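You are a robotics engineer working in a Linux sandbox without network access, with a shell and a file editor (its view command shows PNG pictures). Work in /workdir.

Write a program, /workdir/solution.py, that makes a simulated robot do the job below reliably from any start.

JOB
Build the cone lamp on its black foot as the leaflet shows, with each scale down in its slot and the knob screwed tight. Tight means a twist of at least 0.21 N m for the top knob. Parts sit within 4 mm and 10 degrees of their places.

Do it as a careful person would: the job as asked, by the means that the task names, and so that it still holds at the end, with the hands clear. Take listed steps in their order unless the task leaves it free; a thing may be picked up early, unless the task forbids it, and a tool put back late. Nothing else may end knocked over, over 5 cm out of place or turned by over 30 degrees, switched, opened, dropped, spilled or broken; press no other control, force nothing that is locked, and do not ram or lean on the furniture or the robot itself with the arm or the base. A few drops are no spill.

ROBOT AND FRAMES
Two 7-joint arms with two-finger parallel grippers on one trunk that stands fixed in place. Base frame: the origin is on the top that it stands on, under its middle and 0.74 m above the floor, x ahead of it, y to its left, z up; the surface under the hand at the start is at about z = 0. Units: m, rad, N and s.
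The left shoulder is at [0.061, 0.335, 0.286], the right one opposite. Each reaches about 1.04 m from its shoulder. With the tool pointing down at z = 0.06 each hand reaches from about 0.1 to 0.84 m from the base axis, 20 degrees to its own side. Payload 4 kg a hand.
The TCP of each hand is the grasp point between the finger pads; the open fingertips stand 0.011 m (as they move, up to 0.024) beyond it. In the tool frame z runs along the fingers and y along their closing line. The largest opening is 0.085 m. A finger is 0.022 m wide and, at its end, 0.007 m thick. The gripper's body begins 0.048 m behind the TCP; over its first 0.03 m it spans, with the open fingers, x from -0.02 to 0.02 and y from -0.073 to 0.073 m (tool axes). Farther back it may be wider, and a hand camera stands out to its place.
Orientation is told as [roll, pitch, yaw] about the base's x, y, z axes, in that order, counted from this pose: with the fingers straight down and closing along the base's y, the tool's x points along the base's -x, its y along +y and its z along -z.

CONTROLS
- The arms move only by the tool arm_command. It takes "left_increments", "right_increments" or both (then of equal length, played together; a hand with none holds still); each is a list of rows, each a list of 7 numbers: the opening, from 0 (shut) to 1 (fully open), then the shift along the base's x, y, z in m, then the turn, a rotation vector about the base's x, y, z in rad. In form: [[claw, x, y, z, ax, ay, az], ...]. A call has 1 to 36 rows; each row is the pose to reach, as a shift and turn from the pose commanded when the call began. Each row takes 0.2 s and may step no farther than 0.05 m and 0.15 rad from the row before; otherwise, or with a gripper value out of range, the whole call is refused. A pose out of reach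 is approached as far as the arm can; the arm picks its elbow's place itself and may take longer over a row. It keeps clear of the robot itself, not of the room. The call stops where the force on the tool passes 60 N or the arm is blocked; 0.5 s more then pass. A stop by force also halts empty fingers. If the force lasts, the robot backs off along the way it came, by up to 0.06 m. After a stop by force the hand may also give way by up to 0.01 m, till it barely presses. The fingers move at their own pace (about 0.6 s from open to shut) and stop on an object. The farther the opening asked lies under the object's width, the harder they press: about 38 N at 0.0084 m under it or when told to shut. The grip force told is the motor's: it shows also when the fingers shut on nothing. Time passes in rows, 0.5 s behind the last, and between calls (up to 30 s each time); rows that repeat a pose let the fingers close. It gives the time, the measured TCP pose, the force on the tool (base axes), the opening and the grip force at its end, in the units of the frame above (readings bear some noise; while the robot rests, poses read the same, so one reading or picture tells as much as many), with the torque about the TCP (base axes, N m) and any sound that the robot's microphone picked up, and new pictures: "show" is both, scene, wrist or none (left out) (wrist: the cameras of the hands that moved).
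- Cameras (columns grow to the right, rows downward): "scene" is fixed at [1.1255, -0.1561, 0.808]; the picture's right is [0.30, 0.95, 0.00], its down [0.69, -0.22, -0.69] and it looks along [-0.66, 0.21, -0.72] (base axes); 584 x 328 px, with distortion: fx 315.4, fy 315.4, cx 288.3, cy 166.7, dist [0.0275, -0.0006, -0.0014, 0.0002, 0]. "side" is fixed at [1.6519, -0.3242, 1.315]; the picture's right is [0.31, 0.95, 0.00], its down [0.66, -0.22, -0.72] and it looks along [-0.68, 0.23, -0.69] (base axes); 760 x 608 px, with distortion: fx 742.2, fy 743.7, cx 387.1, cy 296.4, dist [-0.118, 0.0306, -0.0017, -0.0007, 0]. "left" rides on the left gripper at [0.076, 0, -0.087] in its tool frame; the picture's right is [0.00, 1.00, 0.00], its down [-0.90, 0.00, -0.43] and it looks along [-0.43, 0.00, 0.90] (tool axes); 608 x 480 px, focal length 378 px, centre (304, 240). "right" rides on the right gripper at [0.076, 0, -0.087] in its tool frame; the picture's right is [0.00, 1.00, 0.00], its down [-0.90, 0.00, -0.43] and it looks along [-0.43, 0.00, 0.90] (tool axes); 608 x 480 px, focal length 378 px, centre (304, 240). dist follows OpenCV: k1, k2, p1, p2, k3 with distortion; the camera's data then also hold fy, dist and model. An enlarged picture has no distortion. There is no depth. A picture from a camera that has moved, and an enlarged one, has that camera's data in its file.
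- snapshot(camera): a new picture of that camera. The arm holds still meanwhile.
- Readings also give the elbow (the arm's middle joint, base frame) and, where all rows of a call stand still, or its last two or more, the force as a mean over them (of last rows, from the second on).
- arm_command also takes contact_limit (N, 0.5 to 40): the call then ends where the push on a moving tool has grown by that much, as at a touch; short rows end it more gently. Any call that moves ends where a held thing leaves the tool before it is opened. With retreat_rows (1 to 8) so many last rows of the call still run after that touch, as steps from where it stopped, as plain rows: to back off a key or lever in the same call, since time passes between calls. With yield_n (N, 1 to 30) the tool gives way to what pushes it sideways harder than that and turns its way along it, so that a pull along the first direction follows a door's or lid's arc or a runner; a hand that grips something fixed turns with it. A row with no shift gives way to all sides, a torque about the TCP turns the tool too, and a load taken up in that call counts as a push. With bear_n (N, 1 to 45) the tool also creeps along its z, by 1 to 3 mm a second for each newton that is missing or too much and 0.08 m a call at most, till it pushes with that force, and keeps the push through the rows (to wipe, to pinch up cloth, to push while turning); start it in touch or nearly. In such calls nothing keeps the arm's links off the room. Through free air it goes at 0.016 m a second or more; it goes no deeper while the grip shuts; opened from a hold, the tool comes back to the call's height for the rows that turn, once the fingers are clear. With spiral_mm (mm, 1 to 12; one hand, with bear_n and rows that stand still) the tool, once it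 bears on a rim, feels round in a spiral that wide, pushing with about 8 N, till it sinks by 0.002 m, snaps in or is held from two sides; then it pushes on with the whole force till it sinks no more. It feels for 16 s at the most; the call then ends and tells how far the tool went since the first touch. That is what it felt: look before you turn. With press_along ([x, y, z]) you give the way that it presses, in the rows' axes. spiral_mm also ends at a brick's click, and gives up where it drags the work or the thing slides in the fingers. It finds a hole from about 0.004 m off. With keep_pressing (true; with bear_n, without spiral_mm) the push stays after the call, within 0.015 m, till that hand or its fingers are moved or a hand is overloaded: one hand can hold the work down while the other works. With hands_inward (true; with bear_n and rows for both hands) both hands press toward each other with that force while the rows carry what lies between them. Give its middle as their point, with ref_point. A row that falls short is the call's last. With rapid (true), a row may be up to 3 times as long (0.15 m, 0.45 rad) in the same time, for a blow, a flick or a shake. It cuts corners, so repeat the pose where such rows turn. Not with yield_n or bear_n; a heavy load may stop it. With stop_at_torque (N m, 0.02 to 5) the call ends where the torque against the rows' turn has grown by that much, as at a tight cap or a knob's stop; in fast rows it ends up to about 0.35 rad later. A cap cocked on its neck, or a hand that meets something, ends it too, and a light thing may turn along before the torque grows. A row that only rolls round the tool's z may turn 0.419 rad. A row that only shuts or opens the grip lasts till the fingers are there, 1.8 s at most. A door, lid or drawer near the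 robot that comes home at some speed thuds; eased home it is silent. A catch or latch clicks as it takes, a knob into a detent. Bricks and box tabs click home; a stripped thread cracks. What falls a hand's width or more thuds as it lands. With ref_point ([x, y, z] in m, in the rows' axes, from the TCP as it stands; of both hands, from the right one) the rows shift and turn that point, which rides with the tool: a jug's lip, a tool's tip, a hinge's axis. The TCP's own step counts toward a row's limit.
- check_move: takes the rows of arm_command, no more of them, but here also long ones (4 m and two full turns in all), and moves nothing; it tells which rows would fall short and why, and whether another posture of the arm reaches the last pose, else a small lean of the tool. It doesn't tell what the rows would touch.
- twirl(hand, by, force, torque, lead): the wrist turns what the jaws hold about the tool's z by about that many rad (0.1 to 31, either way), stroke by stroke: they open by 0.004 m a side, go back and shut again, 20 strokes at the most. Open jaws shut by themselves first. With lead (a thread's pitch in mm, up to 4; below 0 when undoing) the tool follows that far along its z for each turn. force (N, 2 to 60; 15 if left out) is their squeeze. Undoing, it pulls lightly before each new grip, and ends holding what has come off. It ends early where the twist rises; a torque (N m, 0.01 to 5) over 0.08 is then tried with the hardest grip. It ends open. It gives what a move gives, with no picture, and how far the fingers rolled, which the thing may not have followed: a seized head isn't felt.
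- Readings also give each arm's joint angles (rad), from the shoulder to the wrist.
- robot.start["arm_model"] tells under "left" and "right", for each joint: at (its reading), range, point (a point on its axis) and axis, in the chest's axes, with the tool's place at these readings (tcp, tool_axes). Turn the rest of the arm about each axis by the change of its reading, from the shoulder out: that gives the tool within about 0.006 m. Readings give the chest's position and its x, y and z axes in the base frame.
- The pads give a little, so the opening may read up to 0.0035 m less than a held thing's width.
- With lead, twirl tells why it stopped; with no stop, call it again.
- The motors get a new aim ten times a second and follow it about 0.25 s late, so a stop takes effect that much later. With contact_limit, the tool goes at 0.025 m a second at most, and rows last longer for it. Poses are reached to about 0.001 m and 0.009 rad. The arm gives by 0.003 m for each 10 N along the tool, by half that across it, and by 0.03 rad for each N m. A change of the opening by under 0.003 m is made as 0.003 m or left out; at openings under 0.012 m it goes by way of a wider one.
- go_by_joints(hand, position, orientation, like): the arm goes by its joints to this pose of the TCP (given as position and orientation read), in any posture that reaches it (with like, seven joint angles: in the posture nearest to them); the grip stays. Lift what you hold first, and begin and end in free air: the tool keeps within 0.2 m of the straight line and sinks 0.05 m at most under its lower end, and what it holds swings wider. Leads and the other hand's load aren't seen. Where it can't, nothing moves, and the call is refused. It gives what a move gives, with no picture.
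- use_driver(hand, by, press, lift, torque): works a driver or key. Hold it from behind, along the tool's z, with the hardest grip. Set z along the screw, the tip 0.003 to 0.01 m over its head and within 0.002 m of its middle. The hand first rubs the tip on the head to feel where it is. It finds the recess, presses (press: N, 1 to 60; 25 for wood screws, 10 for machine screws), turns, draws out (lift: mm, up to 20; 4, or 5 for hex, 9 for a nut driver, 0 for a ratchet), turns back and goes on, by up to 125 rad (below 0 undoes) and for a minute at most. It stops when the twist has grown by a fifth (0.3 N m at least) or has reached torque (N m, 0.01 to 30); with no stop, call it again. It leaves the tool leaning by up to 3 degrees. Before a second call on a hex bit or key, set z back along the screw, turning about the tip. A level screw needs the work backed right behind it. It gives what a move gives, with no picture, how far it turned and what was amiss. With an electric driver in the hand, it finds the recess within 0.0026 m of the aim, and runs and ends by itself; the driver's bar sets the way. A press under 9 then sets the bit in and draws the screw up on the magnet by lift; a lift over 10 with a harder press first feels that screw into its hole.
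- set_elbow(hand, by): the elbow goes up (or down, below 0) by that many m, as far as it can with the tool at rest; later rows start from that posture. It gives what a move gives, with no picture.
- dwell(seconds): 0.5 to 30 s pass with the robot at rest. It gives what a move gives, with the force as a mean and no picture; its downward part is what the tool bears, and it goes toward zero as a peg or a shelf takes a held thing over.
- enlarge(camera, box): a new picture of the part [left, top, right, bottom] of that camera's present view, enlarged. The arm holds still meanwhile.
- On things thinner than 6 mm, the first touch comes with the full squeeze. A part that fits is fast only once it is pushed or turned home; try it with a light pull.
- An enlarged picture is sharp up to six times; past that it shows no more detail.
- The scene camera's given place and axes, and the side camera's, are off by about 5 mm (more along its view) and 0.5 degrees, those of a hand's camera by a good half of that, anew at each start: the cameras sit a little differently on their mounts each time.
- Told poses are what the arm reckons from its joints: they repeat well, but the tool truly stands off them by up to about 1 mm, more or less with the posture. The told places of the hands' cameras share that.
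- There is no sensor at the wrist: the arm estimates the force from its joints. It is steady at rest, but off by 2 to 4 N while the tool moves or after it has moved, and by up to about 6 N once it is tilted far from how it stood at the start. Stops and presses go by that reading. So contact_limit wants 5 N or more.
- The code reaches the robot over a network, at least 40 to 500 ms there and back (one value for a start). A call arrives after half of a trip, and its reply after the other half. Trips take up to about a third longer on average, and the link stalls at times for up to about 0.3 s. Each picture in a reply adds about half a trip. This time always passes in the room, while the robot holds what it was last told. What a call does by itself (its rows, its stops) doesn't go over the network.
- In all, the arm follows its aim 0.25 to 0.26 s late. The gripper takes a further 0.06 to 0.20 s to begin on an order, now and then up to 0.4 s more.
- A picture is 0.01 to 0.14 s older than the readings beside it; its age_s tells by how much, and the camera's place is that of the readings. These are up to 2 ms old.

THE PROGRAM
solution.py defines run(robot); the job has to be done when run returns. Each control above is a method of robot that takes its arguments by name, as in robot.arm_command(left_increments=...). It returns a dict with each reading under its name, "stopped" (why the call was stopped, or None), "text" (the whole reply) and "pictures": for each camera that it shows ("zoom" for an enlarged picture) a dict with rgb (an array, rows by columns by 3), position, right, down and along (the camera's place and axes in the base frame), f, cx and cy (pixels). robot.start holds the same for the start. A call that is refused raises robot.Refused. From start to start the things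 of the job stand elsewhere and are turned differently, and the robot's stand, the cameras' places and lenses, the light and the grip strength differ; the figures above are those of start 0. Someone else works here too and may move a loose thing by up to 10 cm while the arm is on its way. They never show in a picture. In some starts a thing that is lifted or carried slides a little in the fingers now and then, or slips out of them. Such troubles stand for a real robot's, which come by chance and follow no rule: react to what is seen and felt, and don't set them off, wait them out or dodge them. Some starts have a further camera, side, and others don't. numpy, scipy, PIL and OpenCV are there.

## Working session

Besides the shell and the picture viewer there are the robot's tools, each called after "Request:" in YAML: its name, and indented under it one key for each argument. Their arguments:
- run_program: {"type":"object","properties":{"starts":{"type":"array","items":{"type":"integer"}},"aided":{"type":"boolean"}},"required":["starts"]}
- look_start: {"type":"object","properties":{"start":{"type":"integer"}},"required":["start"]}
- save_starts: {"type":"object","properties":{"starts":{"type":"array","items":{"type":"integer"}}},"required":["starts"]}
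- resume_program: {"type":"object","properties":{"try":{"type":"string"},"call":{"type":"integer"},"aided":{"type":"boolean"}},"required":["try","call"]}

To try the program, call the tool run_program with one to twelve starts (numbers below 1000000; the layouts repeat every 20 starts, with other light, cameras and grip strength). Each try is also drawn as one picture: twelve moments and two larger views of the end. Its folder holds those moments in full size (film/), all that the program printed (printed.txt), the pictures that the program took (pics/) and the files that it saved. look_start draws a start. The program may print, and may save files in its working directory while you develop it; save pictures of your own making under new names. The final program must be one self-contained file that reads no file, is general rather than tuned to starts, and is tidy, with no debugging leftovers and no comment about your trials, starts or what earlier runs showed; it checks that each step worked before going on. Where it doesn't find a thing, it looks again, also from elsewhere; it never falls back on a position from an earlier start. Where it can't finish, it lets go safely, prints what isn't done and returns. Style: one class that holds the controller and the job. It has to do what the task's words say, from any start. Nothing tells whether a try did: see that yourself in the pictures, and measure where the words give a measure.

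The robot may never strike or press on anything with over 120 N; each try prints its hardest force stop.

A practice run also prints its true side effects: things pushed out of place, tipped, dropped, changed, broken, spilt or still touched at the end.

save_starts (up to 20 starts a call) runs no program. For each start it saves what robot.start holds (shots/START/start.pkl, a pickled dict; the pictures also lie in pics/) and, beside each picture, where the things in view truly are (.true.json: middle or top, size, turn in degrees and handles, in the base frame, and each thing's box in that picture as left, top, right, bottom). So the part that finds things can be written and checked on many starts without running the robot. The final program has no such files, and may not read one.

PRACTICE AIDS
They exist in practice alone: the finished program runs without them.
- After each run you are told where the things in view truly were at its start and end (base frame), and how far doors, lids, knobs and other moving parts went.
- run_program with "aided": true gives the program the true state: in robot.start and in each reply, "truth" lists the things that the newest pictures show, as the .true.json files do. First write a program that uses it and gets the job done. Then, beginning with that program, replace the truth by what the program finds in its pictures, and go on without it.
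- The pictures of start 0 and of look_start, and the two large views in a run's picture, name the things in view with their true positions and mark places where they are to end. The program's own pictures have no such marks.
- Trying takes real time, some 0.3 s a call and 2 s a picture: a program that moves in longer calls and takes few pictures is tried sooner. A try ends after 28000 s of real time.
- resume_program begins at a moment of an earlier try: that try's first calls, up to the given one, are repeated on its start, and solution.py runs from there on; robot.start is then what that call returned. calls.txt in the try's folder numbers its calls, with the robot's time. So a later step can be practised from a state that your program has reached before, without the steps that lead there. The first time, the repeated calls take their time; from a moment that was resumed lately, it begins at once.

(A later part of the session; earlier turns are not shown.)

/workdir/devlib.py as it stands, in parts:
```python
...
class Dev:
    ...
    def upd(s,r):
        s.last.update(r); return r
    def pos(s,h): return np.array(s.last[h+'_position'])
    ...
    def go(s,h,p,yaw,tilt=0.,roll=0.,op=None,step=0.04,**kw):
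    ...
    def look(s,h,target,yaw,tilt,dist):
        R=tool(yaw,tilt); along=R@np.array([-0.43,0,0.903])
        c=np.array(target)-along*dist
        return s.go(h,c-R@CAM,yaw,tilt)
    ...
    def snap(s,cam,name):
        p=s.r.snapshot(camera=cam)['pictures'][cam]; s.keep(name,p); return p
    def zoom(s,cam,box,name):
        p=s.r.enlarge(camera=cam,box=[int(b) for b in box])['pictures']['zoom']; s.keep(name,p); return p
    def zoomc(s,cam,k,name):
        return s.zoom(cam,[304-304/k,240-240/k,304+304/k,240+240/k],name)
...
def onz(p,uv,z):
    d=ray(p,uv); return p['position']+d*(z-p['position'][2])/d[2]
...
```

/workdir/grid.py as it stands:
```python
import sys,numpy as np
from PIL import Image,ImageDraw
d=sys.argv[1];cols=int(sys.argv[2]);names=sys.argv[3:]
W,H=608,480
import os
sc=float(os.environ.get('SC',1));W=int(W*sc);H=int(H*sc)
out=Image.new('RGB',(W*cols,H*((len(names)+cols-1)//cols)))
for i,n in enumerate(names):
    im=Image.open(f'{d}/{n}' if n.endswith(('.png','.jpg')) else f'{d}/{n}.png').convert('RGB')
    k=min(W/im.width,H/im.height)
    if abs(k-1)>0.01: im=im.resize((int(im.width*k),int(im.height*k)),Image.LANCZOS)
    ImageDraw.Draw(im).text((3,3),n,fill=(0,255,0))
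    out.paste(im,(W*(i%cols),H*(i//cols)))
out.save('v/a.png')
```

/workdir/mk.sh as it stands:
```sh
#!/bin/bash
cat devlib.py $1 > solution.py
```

View /workdir/v/b.png

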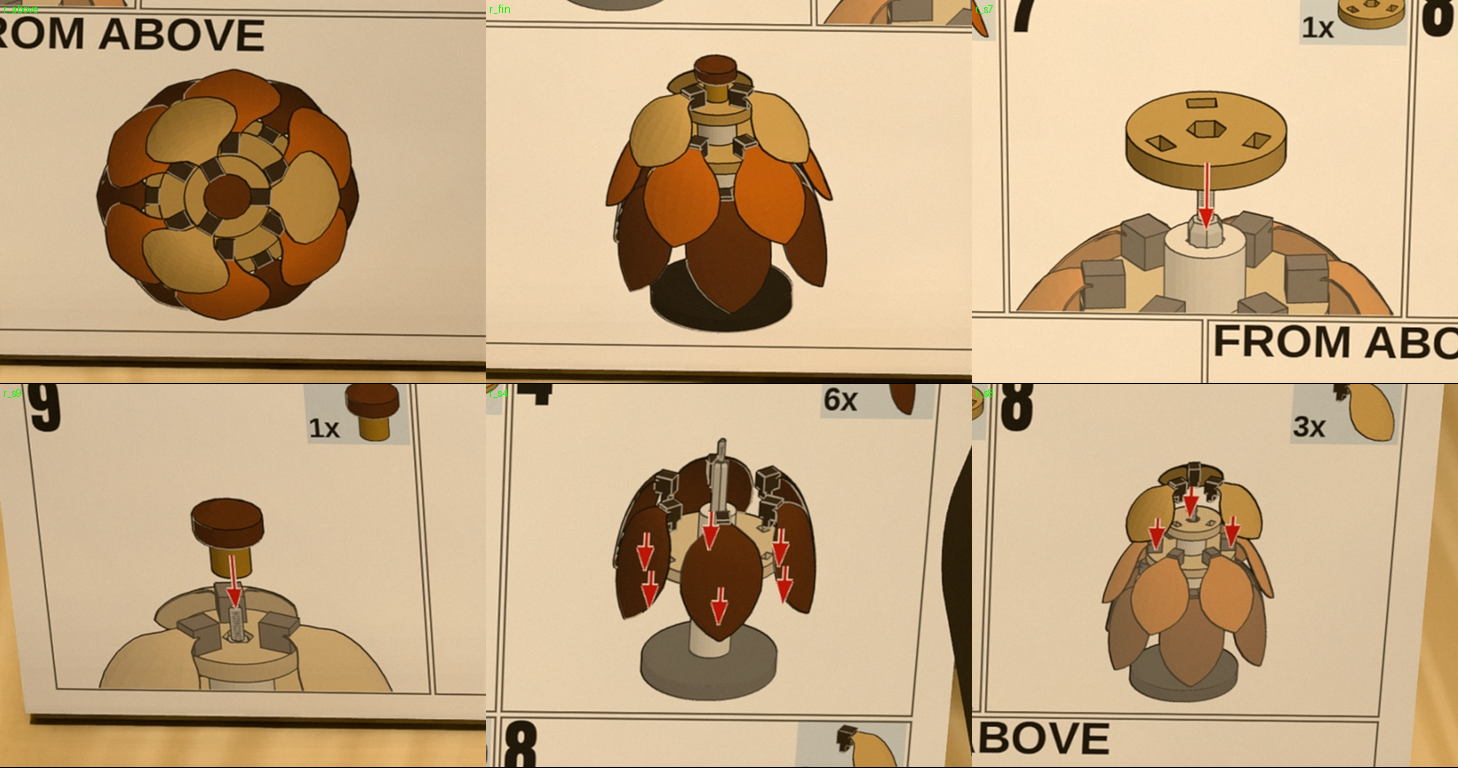

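View /workdir/v/a.png

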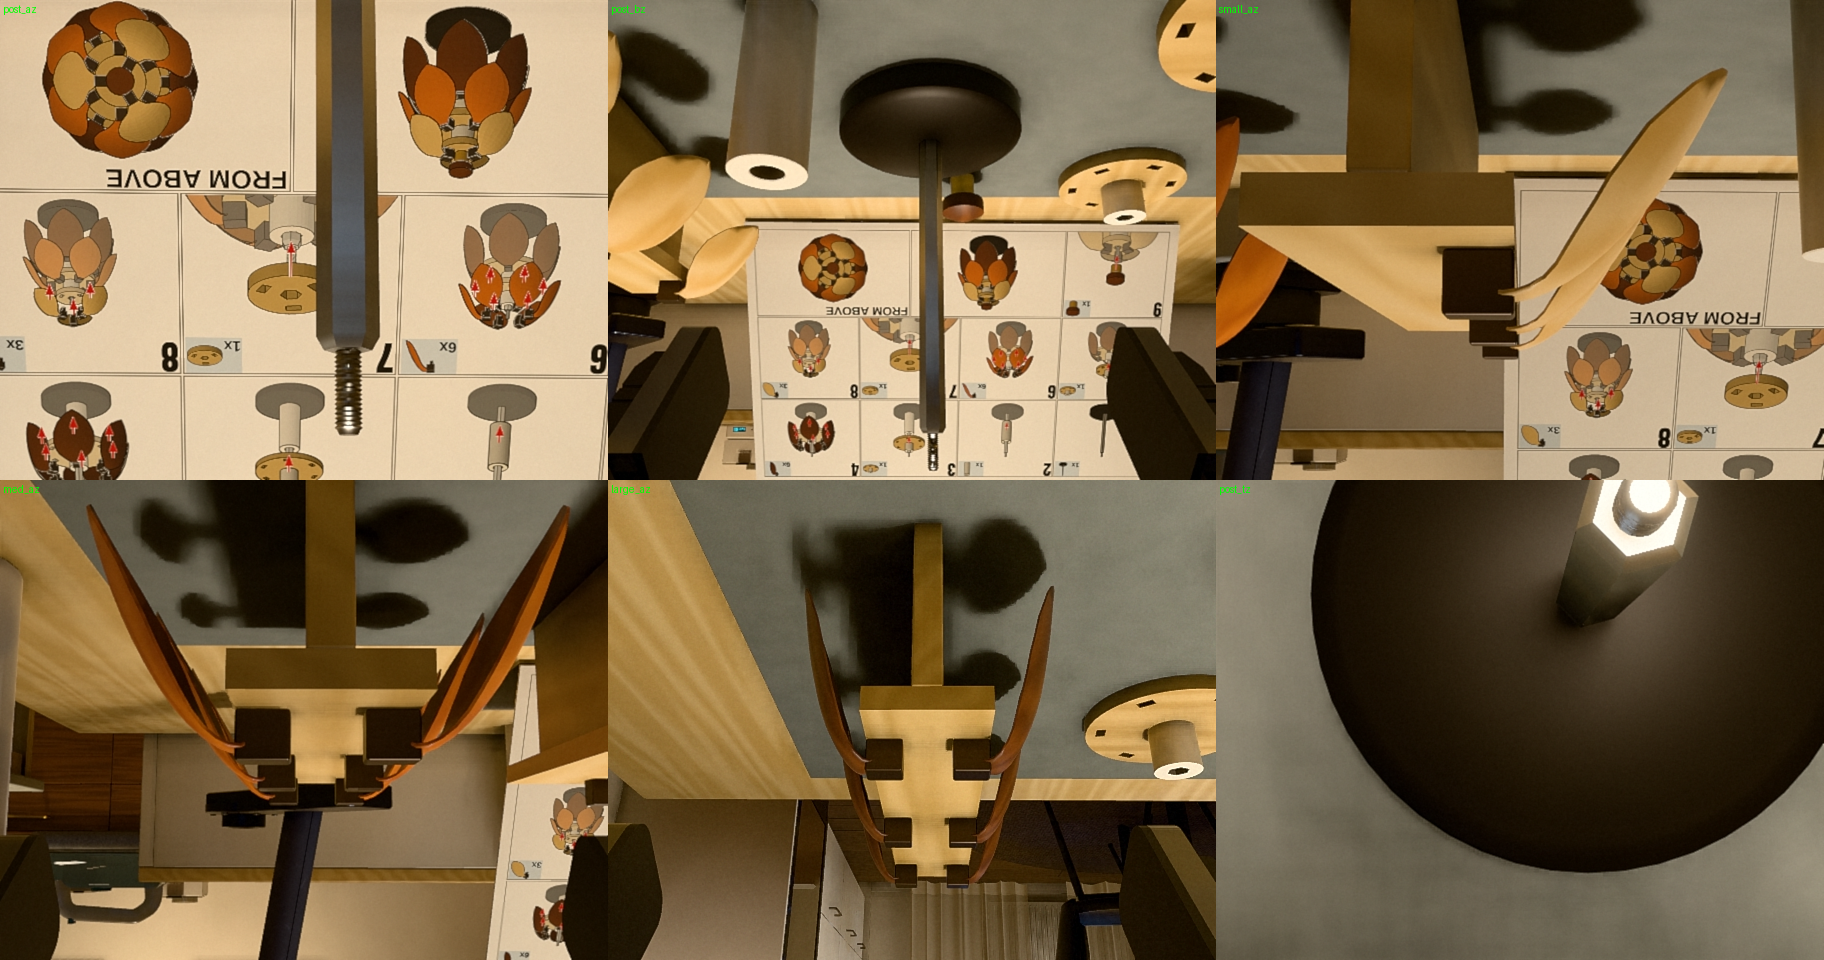

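```bash
cd /workdir; python3 grid.py runs/005_start0 3 med_tz small_tz large_tz sring_tz lring_tz mring_tz; cp v/a.png v/b.png;  SC=0.8 python3 grid.py runs/005_start0 3 med_t small_t large_t sring_t post_t sleeve_tz
```

```text
(no output)
```

View /workdir/v/b.png

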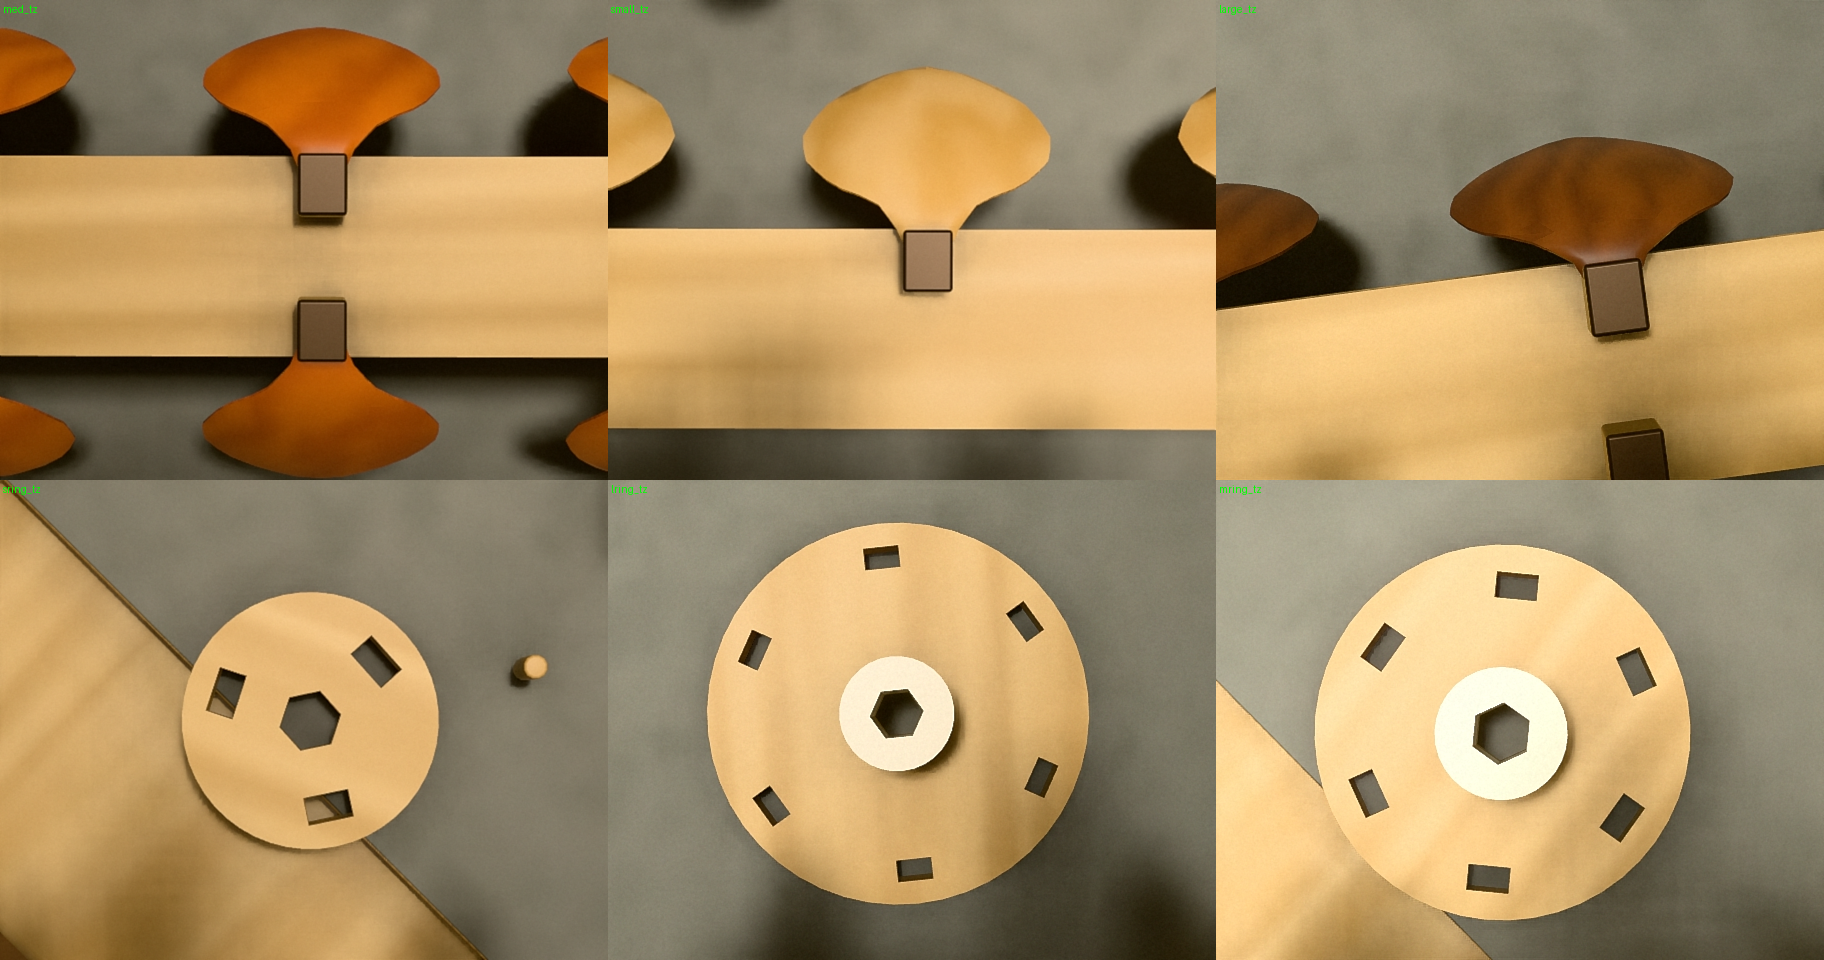

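View /workdir/v/a.png

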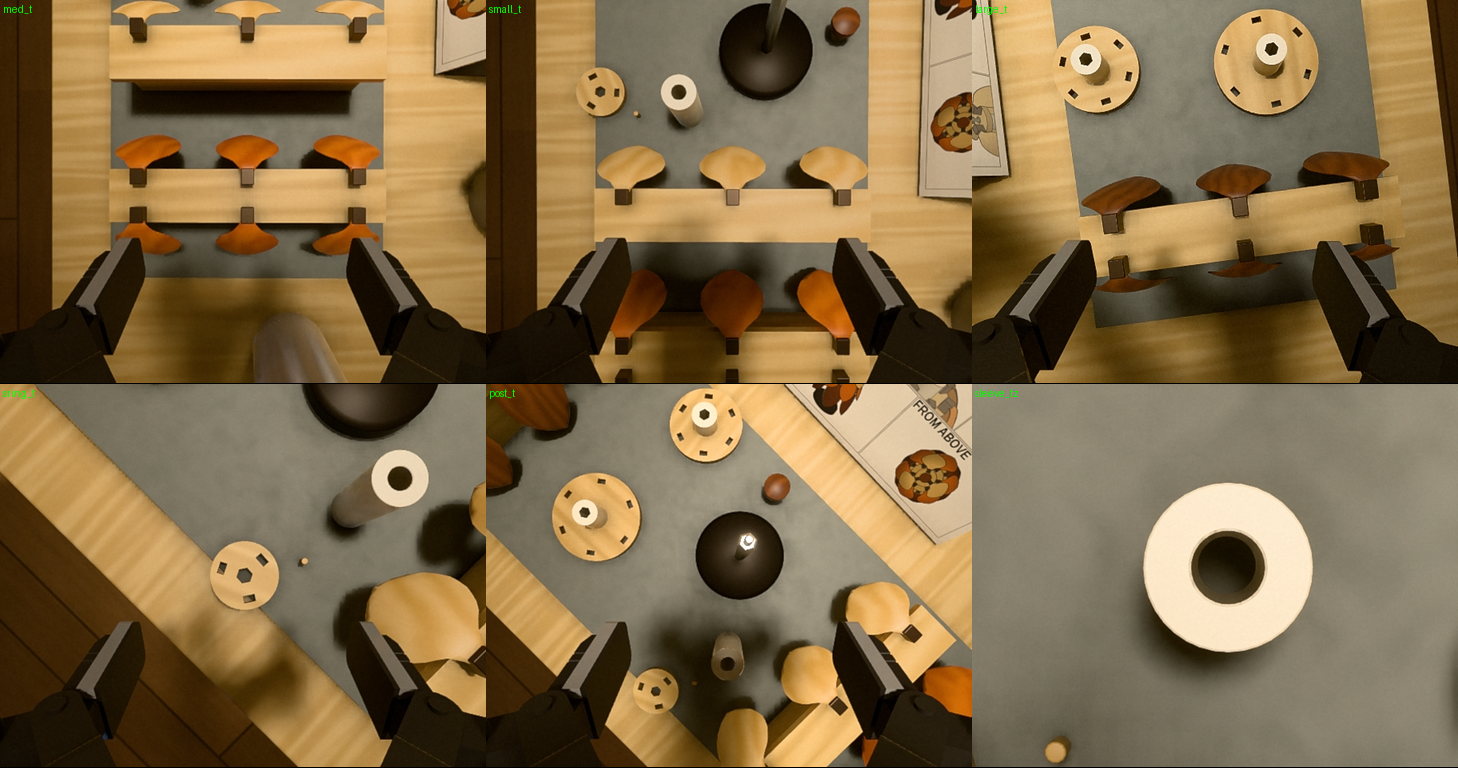

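```bash
cd /workdir; cat > m1.py <<'E'
from devlib import *
L=lambda n:pickle.load(open(f'runs/005_start0/{n}.pkl','rb'))
np.set_printoptions(precision=4,suppress=True)
def blobs(n,z,thr,dark=True,ch=0,amin=100):
    p=L(n);g=cv2.GaussianBlur(p['rgb'][...,ch].astype(np.float32),(0,0),0.7)
    g=cv2.resize(g,None,fx=4,fy=4,interpolation=cv2.INTER_CUBIC)
    m=((g<thr) if dark else (g>thr)).astype(np.uint8)
    cs,_=cv2.findContours(m,cv2.RETR_LIST,cv2.CHAIN_APPROX_NONE)
    print(n,p['position'],p['f'])
    for c in cs:
        if cv2.contourArea(c)<amin*16: continue
        c=(c[:,0]+0.5)/4
        if c.min()<1 or c[:,0].max()>606 or c[:,1].max()>478: continue
        W=np.array([onz(p,u,z)[:2] for u in c]).astype(np.float32)*1000
        r=cv2.minAreaRect(W);A=cv2.contourArea(W);M=cv2.moments(W)
        print('  c',np.round([M['m10']/A,M['m01']/A],2),'wh',np.round(r[1],2),'ang',round(r[2],1),'A',round(A,1),'d',round(2*np.sqrt(A/np.pi),2),'hexAF',round(np.sqrt(A/0.866),2))
blobs('sring_tz',0.019,170)
blobs('lring_tz',0.019,170)
blobs('lring_tz',0.049,180,ch=2)
blobs('mring_tz',0.019,185)
blobs('mring_tz',0.044,190,ch=2)
blobs('sleeve_tz',0.094,150,ch=2)
blobs('small_tz',0.115,130)
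blobs('med_tz',0.115,130)
blobs('post_t',0.03,50,amin=1000)
E
python3 m1.py
```

```text
sring_tz [0.5463 0.144  0.2721] 1133.0
  c [540.38 165.73] wh [10.34  6.39] ang 11.6 A 64.4 d 9.06 hexAF 8.63
  c [544.44 146.37] wh [12.28 13.93] ang 41.9 A 128.8 d 12.81 hexAF 12.2
  c [563.19 140.17] wh [10.28  6.36] ang 71.8 A 63.8 d 9.01 hexAF 8.58
  c [494.01 134.31] wh [4.97 4.98] ang 89.9 A 19.8 d 5.02 hexAF 4.78
  c [529.69 133.2 ] wh [ 6.34 10.32] ang 41.7 A 64.0 d 9.03 hexAF 8.6
lring_tz [ 0.6212 -0.0761  0.3017] 945.7
  c [ 654.53 -108.96] wh [10.83  6.73] ang 50.7 A 70.5 d 9.48 hexAF 9.03
  c [ 610.72 -125.63] wh [ 6.65 10.71] ang 80.8 A 69.0 d 9.38 hexAF 8.93
  c [634.81 -77.69] wh [12.04 29.91] ang 7.0 A 116.8 d 12.2 hexAF 11.62
  c [617.81 -79.62] wh [14.03 15.93] ang 20.9 A 168.5 d 14.65 hexAF 13.95
  c [574.34 -96.01] wh [ 6.53 10.62] ang 20.8 A 67.2 d 9.25 hexAF 8.81
  c [625.62 -33.08] wh [ 6.62 10.66] ang 80.9 A 68.5 d 9.34 hexAF 8.9
  c [581.82 -49.74] wh [10.65  6.54] ang 51.0 A 67.3 d 9.26 hexAF 8.82
  c [616.35 -79.51] wh [111.03 114.2 ] ang 3.8 A 9897.4 d 112.26 hexAF 106.91
lring_tz [ 0.6212 -0.0761  0.3017] 945.7
  c [618.18 -79.24] wh [12.87 14.6 ] ang 20.8 A 140.8 d 13.39 hexAF 12.75
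  c [618.14 -79.25] wh [30.59 30.53] ang 44.8 A 734.2 d 30.57 hexAF 29.12
mring_tz [ 0.4829 -0.1898  0.3487] 1325.4
  c [ 473.34 -230.54] wh [ 6.64 10.75] ang 84.6 A 68.9 d 9.37 hexAF 8.92
  c [ 506.55 -215.24] wh [10.89  6.86] ang 54.7 A 72.6 d 9.61 hexAF 9.16
  c [ 443.47 -209.37] wh [ 6.56 10.61] ang 24.6 A 67.7 d 9.28 hexAF 8.84
  c [ 490.63 -201.7 ] wh [26.76  8.64] ang 64.6 A 54.0 d 8.3 hexAF 7.9
  c [ 476.35 -194.36] wh [15.4  13.61] ang 24.6 A 157.3 d 14.15 hexAF 13.48
  c [ 509.95 -178.85] wh [ 6.6  10.66] ang 24.6 A 68.5 d 9.34 hexAF 8.89
  c [ 446.89 -172.94] wh [10.56  6.49] ang 54.7 A 66.9 d 9.23 hexAF 8.79
  c [ 480.15 -157.71] wh [ 6.57 10.63] ang 84.6 A 67.4 d 9.26 hexAF 8.82
mring_tz [ 0.4829 -0.1898  0.3487] 1325.4
  c [ 476.85 -194.03] wh [14.41 12.77] ang 84.5 A 138.1 d 13.26 hexAF 12.63
  c [ 476.79 -193.98] wh [30.52 30.54] ang 26.7 A 732.3 d 30.53 hexAF 29.08
sleeve_tz [0.4541 0.0859 0.3945] 1891.5
  c [451.82  87.56] wh [14.89 14.74] ang 0.2 A 172.9 d 14.84 hexAF 14.13
  c [451.79  87.54] wh [33.5  33.59] ang 45.3 A 884.4 d 33.56 hexAF 31.96
small_tz [0.3531 0.1195 0.3818] 1133.0
  c [344.51 121.8 ] wh [10.24 13.19] ang 45.2 A 133.7 d 13.05 hexAF 12.43
  c [333.06  97.07] wh [12.34  4.11] ang 43.9 A 27.0 d 5.87 hexAF 5.59
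  c [342.03 103.71] wh [13.31  8.08] ang 47.5 A 62.9 d 8.95 hexAF 8.53
  c [414.28 128.38] wh [ 6.33 13.62] ang 44.5 A 34.4 d 6.62 hexAF 6.31
  c [425.23 130.07] wh [11.7   6.29] ang 58.7 A 36.3 d 6.8 hexAF 6.47
med_tz [0.2425 0.2283 0.3818] 1133.0
  c [253.81 303.7 ] wh [6.88 4.62] ang 61.6 A 17.5 d 4.72 hexAF 4.5
  c [249.01 217.09] wh [10. 13.] ang 45.1 A 122.5 d 12.49 hexAF 11.89
  c [244.72 157.1 ] wh [4.25 2.45] ang 13.9 A 6.9 d 2.96 hexAF 2.82
post_t [ 0.4506 -0.0076  0.4018] 378.3
  c [484.61 135.89] wh [ 88.33 164.5 ] ang 28.8 A 7443.9 d 97.35 hexAF 92.71
  c [433.91 -31.64] wh [63.46 60.88] ang 39.8 A 3033.4 d 62.15 hexAF 59.18
  c [437.67 -27.77] wh [107.22 107.26] ang 18.6 A 9025.5 d 107.2 hexAF 102.09
```

```bash
cd /workdir; cat > e1.py <<'E'
def run(robot):
    d=Dev(robot); D=np.radians
    def short(h):
        r=d.last; print(r['t'],r[h+'_position'],r[h+'_orientation'],r[h+'_force'],r[h+'_opening'],r[h+'_finger_force'],r[h+'_joint angles'],r['stopped'])
    def pick(h,head,yaw,n):
        f=np.array([np.cos(yaw),np.sin(yaw),0])
        p=np.array([*head,0.1275])+0.004*f
        d.go(h,p+[0,0,0.12],yaw,op=0.3)
        d.go(h,p+[0,0,0.03],yaw); short(h)
        d.zoomc(h,2,n+'_0')
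        d.go(h,p,yaw,step=0.01,contact_limit=8); short(h)
        d.go(h,p,yaw); short(h)
        d.zoomc(h,2,n+'_1')
        d.go(h,p,yaw,op=0); short(h)
        d.zoomc(h,2,n+'_2')
        d.go(h,p+[0,0,0.03],yaw,step=0.005); short(h)
        d.zoomc(h,2,n+'_3')
        d.go(h,p+[0,0,0.2],yaw); short(h)
        return p
    def back(h,p,yaw):
        d.go(h,p+[0,0,0.2],yaw)
        d.go(h,p+[0,0,0.02],yaw);d.go(h,p+[0,0,0.02],yaw)
        d.go(h,p,yaw,step=0.005,contact_limit=8); short(h)
        d.go(h,d.pos(h),yaw,op=0.3); short(h)
        d.go(h,p+[0,0,0.2],yaw)
    d.go('left',[0.45,0.3,0.35],0)
    p=pick('right',(0.684,-0.217),D(-45),'L')
    d.go('right',[0.55,-0.1,0.33],D(0))
    d.go('left',[0.5,0.3,0.35],D(270))
    d.look('left',[0.54,-0.1,0.29],D(270),D(64),0.25);short('left')
    d.snap('left','Ls');d.zoomc('left',2.5,'Lsz');d.zoom('left',[240,220,340,300],'Lszz')
    d.go('right',[0.55,-0.1,0.33],D(-270))
    d.zoomc('left',2.5,'Lfz');d.zoom('left',[254,220,354,300],'Lfzz')
    d.go('right',[0.55,-0.1,0.33],D(-90))
    d.zoomc('left',2.5,'Lbz')
    d.go('left',[0.45,0.3,0.35],D(135))
    back('right',p,D(-45))
    d.go('right',[0.45,-0.3,0.35],D(-45))
    for n,head in(('M',(0.2495,0.2175)),('S',(0.3450,0.1215))):
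        p=pick('left',head,D(135),n)
        d.go('left',[0.5,0.1,0.33],D(180))
        d.go('right',[0.45,-0.3,0.35],D(-270))
        d.look('right',[0.52,0.1,0.29],D(-270),D(64),0.25);short('right')
        d.zoomc('right',2.5,n+'sz')
        d.go('left',[0.5,0.1,0.33],D(270))
        d.zoomc('right',2.5,n+'fz')
        d.go('right',[0.45,-0.3,0.35],D(-270))
        back('left',p,D(135))
E
./mk.sh e1.py
```

```text
(no output)
```

Request:
run_program:
  starts: [0]

```text
start 0: the program ran to its end; ended at 168 s after 84 calls; force stops 0; side effects: none; picture: runs/006_start0/film.png
truly, at the start (base frame, m): light sleeve middle [0.453, 0.088, 0.052], turned -139.0 degrees; large lamp ring middle [0.622, -0.077, 0.029], turned 141.0 degrees; large veneer scale middle [0.743, -0.135, 0.069], turned 135.0 degrees; large veneer scale middle [0.673, -0.206, 0.069], turned 135.0 degrees; large veneer scale middle [0.602, -0.277, 0.069], turned 135.0 degrees; large veneer scale middle [0.791, -0.183, 0.069], turned -45.0 degrees; large veneer scale middle [0.72, -0.253, 0.069], turned -45.0 degrees; large veneer scale middle [0.65, -0.324, 0.069], turned -45.0 degrees; medium lamp ring middle [0.482, -0.194, 0.027], turned -125.0 degrees; medium veneer scale middle [0.28, 0.328, 0.078], turned 135.0 degrees; medium veneer scale middle [0.209, 0.258, 0.078], turned 135.0 degrees; medium veneer scale middle [0.138, 0.187, 0.078], turned 135.0 degrees; medium veneer scale middle [0.335, 0.273, 0.078], turned -45.0 degrees; medium veneer scale middle [0.265, 0.202, 0.078], turned -45.0 degrees; medium veneer scale middle [0.194, 0.131, 0.078], turned -45.0 degrees; small lamp ring middle [0.545, 0.146, 0.014], turned -18.0 degrees
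truly, at the end (base frame, m): light sleeve middle [0.453, 0.088, 0.052], turned -139.0 degrees; large lamp ring middle [0.622, -0.077, 0.029], turned 141.0 degrees; large veneer scale middle [0.743, -0.135, 0.069], turned 135.0 degrees; large veneer scale middle [0.679, -0.212, 0.071], turned 135.0 degrees; large veneer scale middle [0.602, -0.277, 0.069], turned 135.0 degrees; large veneer scale middle [0.791, -0.183, 0.069], turned -45.0 degrees; large veneer scale middle [0.72, -0.254, 0.069], turned -45.0 degrees; large veneer scale middle [0.65, -0.324, 0.069], turned -45.0 degrees; medium lamp ring middle [0.482, -0.194, 0.027], turned -125.0 degrees; medium veneer scale middle [0.28, 0.328, 0.078], turned 135.0 degrees; medium veneer scale middle [0.209, 0.258, 0.078], turned 135.0 degrees; medium veneer scale middle [0.138, 0.187, 0.078], turned 135.0 degrees; medium veneer scale middle [0.335, 0.273, 0.078], turned -45.0 degrees; medium veneer scale middle [0.253, 0.214, 0.076], turned -45.0 degrees; medium veneer scale middle [0.194, 0.131, 0.078], turned -45.0 degrees; small lamp ring middle [0.545, 0.146, 0.014], turned -18.0 degrees
.04, -0.344, 2.396, 0.017, 0.703, 0.241] None
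89.5 [0.2467, 0.2211, 0.3278] [0.002, 0.005, 2.353] [-0.2, -1.3, -2.3] 0.012 37.8 [0.162, -0.23, -0.264, 1.977, -0.065, 1.382, 0.382] None
103.9 [0.5206, -0.039, 0.3232] [-0.009, -1.11, 1.578] [-0.1, -2.8, 1.4] 0.0259 0.1 [-0.113, 0.534, -0.209, 1.695, -1.138, 1.187, -1.016] None
!! left stopped in row 4 (left hand): the force on the tool changed by as much as was asked; the commanded pose now lies on the row's line, as far along as the tool got []
121.4 [0.2466, 0.2197, 0.1353] [0.002, 0.002, 2.356] [0.5, -0.3, 1.2] 0.012 36.9 [0.407, 0.099, -0.127, 2.447, 0.019, 0.597, 0.236] stopped in row 4 (left hand): the force on the tool changed by as much as was asked; the commanded pose now lies on the row's line, as far along as the tool got
123.0 [0.2465, 0.2196, 0.1353] [0.002, 0.002, 2.356] [0.5, -0.8, 0.3] 0.0259 0.2 [0.407, 0.099, -0.127, 2.447, 0.019, 0.595, 0.236] None
128.6 [0.3415, 0.1242, 0.1579] [-0.002, 0.002, 2.356] [0.8, 0.4, -0.3] 0.0259 0.1 [0.475, 0.311, -0.194, 2.042, 0.086, 0.796, 0.066] None
132.1 [0.3427, 0.1243, 0.1279] [-0.002, 0.003, 2.356] [0.5, 0.3, 0.1] 0.0259 0.0 [0.483, 0.37, -0.183, 2.086, 0.106, 0.691, 0.049] None
133.1 [0.3426, 0.1235, 0.1267] [0.002, -0.005, 2.358] [0.8, 0.0, -0.2] 0.0259 0.1 [0.483, 0.379, -0.185, 2.077, 0.103, 0.7, 0.051] None
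135.3 [0.3409, 0.1261, 0.1277] [-0.002, -0.002, 2.358] [-1.0, 2.3, -0.5] 0.012 37.9 [0.483, 0.368, -0.183, 2.089, 0.106, 0.693, 0.047] None
138.1 [0.3436, 0.1228, 0.1578] [-0.002, 0.003, 2.356] [0.6, 0.6, 0.0] 0.012 37.6 [0.473, 0.314, -0.195, 2.037, 0.087, 0.794, 0.066] None
140.6 [0.3418, 0.1241, 0.3277] [0.0, 0.003, 2.356] [0.8, -0.2, -1.7] 0.012 37.5 [0.436, 0.106, -0.213, 1.682, 0.023, 1.353, 0.133] None
147.3 [0.519, -0.0382, 0.3224] [-0.015, -1.122, 1.585] [-0.4, -3.8, 0.7] 0.0259 0.1 [-0.106, 0.536, -0.195, 1.707, -1.157, 1.194, -0.991] None
!! left stopped in row 4 (left hand): the force on the tool changed by as much as was asked; the commanded pose now lies on the row's line, as far along as the tool got []
164.7 [0.3421, 0.1255, 0.135] [0.002, -0.002, 2.353] [-0.7, -0.4, 0.6] 0.012 38.2 [0.552, 0.349, -0.091, 2.077, 0.045, 0.719, 0.117] stopped in row 4 (left hand): the force on the tool changed by as much as was asked; the commanded pose now lies on the row's line, as far along as the tool got
166.2 [0.3417, 0.1245, 0.1351] [0.002, -0.002, 2.353] [-0.6, -0.6, 0.0] 0.0259 0.1 [0.553, 0.351, -0.091, 2.077, 0.047, 0.719, 0.115] None
```

```bash
cd /workdir; cut -c1-170 runs/006_start0/printed.txt | head -20; python3 grid.py runs/006_start0 3 Lsz Lszz Lfzz Msz Ssz Sfz; cp v/a.png v/b.png; SC=0.7 python3 grid.py runs/006_start0 4 L_0 L_1 L_2 L_3 M_0 M_2 M_3 S_3
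```

```text
6.8 [0.6865, -0.2189, 0.1574] [0.005, 0.002, -0.792] [0.7, -0.9, -0.3] 0.0259 0.0 [0.014, 0.944, -0.419, 0.906, 0.34, 1.344, 2.004] None
9.6 [0.6867, -0.2204, 0.1272] [-0.004, -0.002, -0.782] [0.1, -0.4, 1.9] 0.0259 0.0 [0.014, 0.974, -0.41, 0.944, 0.354, 1.285, 2.0] None
10.8 [0.6869, -0.219, 0.1272] [-0.004, -0.002, -0.782] [-0.4, -0.9, 2.0] 0.0259 0.0 [0.016, 0.976, -0.41, 0.942, 0.354, 1.285, 2.0] None
13.0 [0.6877, -0.2218, 0.1288] [0.002, -0.002, -0.79] [2.2, -1.1, 0.8] 0.012 37.9 [0.009, 0.97, -0.41, 0.948, 0.351, 1.279, 1.997] None
16.5 [0.6862, -0.219, 0.1551] [0.002, 0.002, -0.782] [0.6, -0.2, 0.9] 0.012 37.7 [0.014, 0.948, -0.419, 0.908, 0.344, 1.342, 2.011] None
19.1 [0.6867, -0.2194, 0.3287] [-0.002, 0.005, -0.788] [1.8, -0.8, 0.0] 0.012 38.4 [0.126, 0.974, -0.394, 0.25, 0.342, 1.939, 2.122] None
33.7 [0.5404, 0.0383, 0.3225] [0.005, -1.117, -1.58] [2.4, 0.1, -0.5] 0.0851 0.1 [0.07, 0.564, 0.068, 1.628, -1.229, 1.325, -0.991] None
!! right stopped in row 4 (right hand): the force on the tool changed by as much as was asked; the commanded pose now lies on the row's line, as far along as the tool got
66.3 [0.6873, -0.2212, 0.1353] [0.005, -0.004, -0.787] [0.9, -0.2, 0.2] 0.012 38.2 [0.021, 0.956, -0.38, 0.948, 0.321, 1.281, 2.014] stopped in row 4 (right hand): the fo
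67.8 [0.686, -0.2204, 0.1357] [-0.002, 0.007, -0.787] [1.1, 0.4, 0.9] 0.0259 0.0 [0.023, 0.962, -0.382, 0.932, 0.316, 1.302, 2.019] None
77.4 [0.2462, 0.2199, 0.1578] [0.003, -0.004, 2.351] [0.3, -0.8, -0.5] 0.0259 0.0 [0.19, 0.045, -0.346, 2.393, 0.021, 0.712, 0.239] None
80.1 [0.2472, 0.2199, 0.1271] [0.0, 0.002, 2.36] [-0.2, -0.6, 0.4] 0.0259 0.1 [0.218, 0.136, -0.339, 2.456, 0.086, 0.557, 0.157] None
81.1 [0.2468, 0.2209, 0.1273] [0.0, 0.003, 2.36] [-0.3, -0.6, 0.3] 0.0259 0.0 [0.215, 0.133, -0.339, 2.457, 0.084, 0.557, 0.161] None
83.3 [0.2453, 0.2214, 0.1271] [0.0, -0.012, 2.354] [-1.4, 1.5, 1.4] 0.012 38.0 [0.223, 0.141, -0.339, 2.45, 0.093, 0.572, 0.15] None
87.0 [0.2468, 0.219, 0.1578] [0.002, 0.003, 2.353] [0.4, 0.2, -0.3] 0.012 37.7 [0.192, 0.04, -0.344, 2.396, 0.017, 0.703, 0.241] None
89.5 [0.2467, 0.2211, 0.3278] [0.002, 0.005, 2.353] [-0.2, -1.3, -2.3] 0.012 37.8 [0.162, -0.23, -0.264, 1.977, -0.065, 1.382, 0.382] None
103.9 [0.5206, -0.039, 0.3232] [-0.009, -1.11, 1.578] [-0.1, -2.8, 1.4] 0.0259 0.1 [-0.113, 0.534, -0.209, 1.695, -1.138, 1.187, -1.016] None
!! left stopped in row 4 (left hand): the force on the tool changed by as much as was asked; the commanded pose now lies on the row's line, as far along as the tool got [
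121.4 [0.2466, 0.2197, 0.1353] [0.002, 0.002, 2.356] [0.5, -0.3, 1.2] 0.012 36.9 [0.407, 0.099, -0.127, 2.447, 0.019, 0.597, 0.236] stopped in row 4 (left hand): the forc
123.0 [0.2465, 0.2196, 0.1353] [0.002, 0.002, 2.356] [0.5, -0.8, 0.3] 0.0259 0.2 [0.407, 0.099, -0.127, 2.447, 0.019, 0.595, 0.236] None
```

View /workdir/v/b.png

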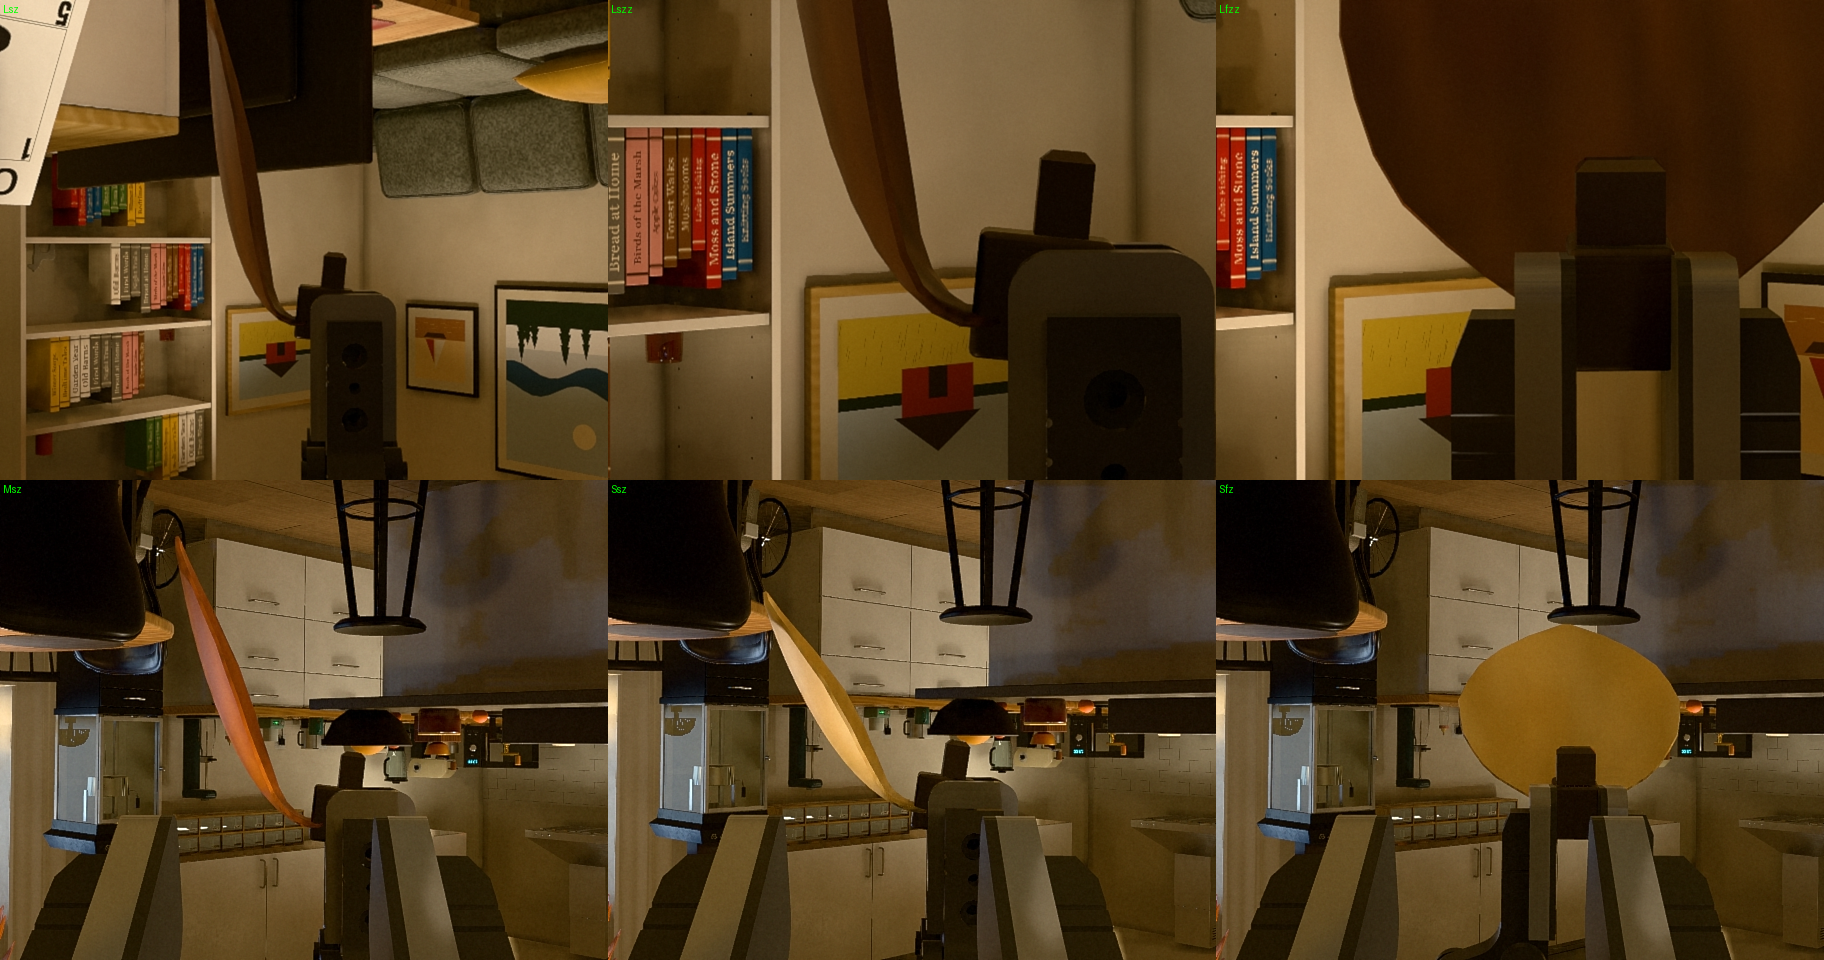

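View /workdir/v/a.png

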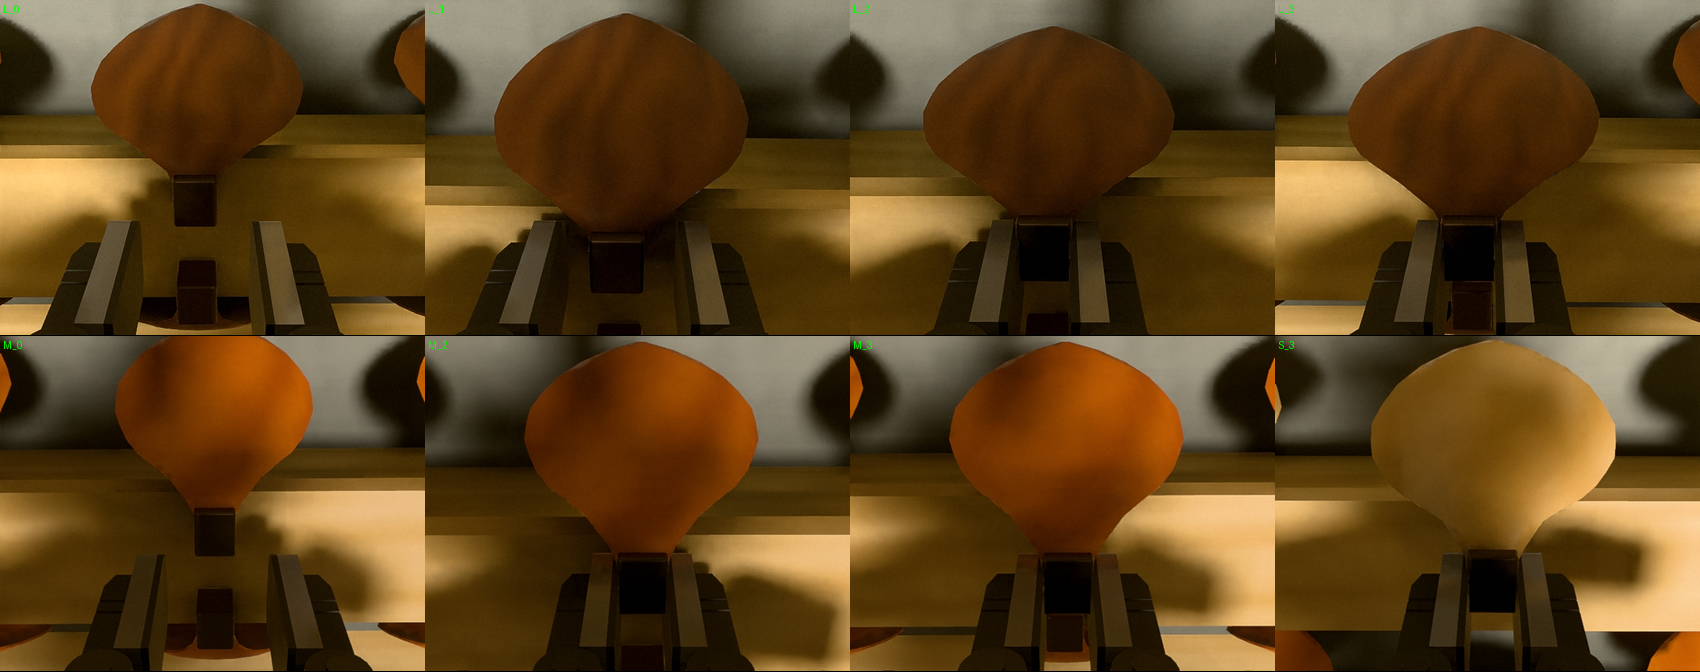

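```bash
cd /workdir; cat > e1.py <<'E'
def run(robot):
    d=Dev(robot); D=np.radians
    np.set_printoptions(precision=2,suppress=True,linewidth=200)
    h='right'
    d.go('left',[0.45,0.3,0.35],0)
    p0=d.pos(h);cmd=p0.copy();log=[]
    def step(dp,n=1,hold=0,tag='',**kw):
        nonlocal cmd
        dp=np.array(dp,float)
        rows=[[1,*(dp*(i+1)/n),0,0,0] for i in range(n)]+[[1,*dp,0,0,0]]*hold
        t=d.last['t']
        r=d.upd(robot.arm_command(right_increments=[[float(x) for x in w] for w in rows],**kw));cmd=cmd+dp
        log.append((tag,dp,cmd.copy(),{k:v for k,v in r.items() if k.startswith('right') or k=='t'}))
        print(tag,dp*1000,'err',(d.pos(h)-cmd)*1000,np.array(r['right_orientation'])*1000,(np.array(r['right_joint angles'])*1000).astype(int),r['right_force'],round(r['t']-t,1))
    step([0.05,-0.05,-0.1],4)
    step([0,0,0],tag='still');step([0,0,0],hold=5,tag='still')
    for i in range(8):step([0.0003,0,0],tag='x+')
    for i in range(8):step([-0.0003,0,0],tag='x-')
    for i in range(6):step([0,0.0005,0],tag='y+')
    for i in range(6):step([0,-0.0005,0],tag='y-')
    for i in range(6):step([0,0,-0.002],tag='z-')
    for i in range(3):
        step([0,0,0.02],2,tag='up');step([0,0,-0.02],2,tag='dn')
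    for i in range(2):
        step([0,0,0.02],10,tag='up');step([0,0,-0.02],10,tag='dnslow')
    for i in range(2):
        step([0,0,0.02],2,tag='up');step([0,0,-0.02],4,tag='dncl',contact_limit=8)
    for i in range(2):
        step([0,0,0.02],2,tag='up');step([0,0,-0.02],2,hold=5,tag='dnhold')
    pickle.dump(log,open('log.pkl','wb'))
E
./mk.sh e1.py
```

```text
(no output)
```

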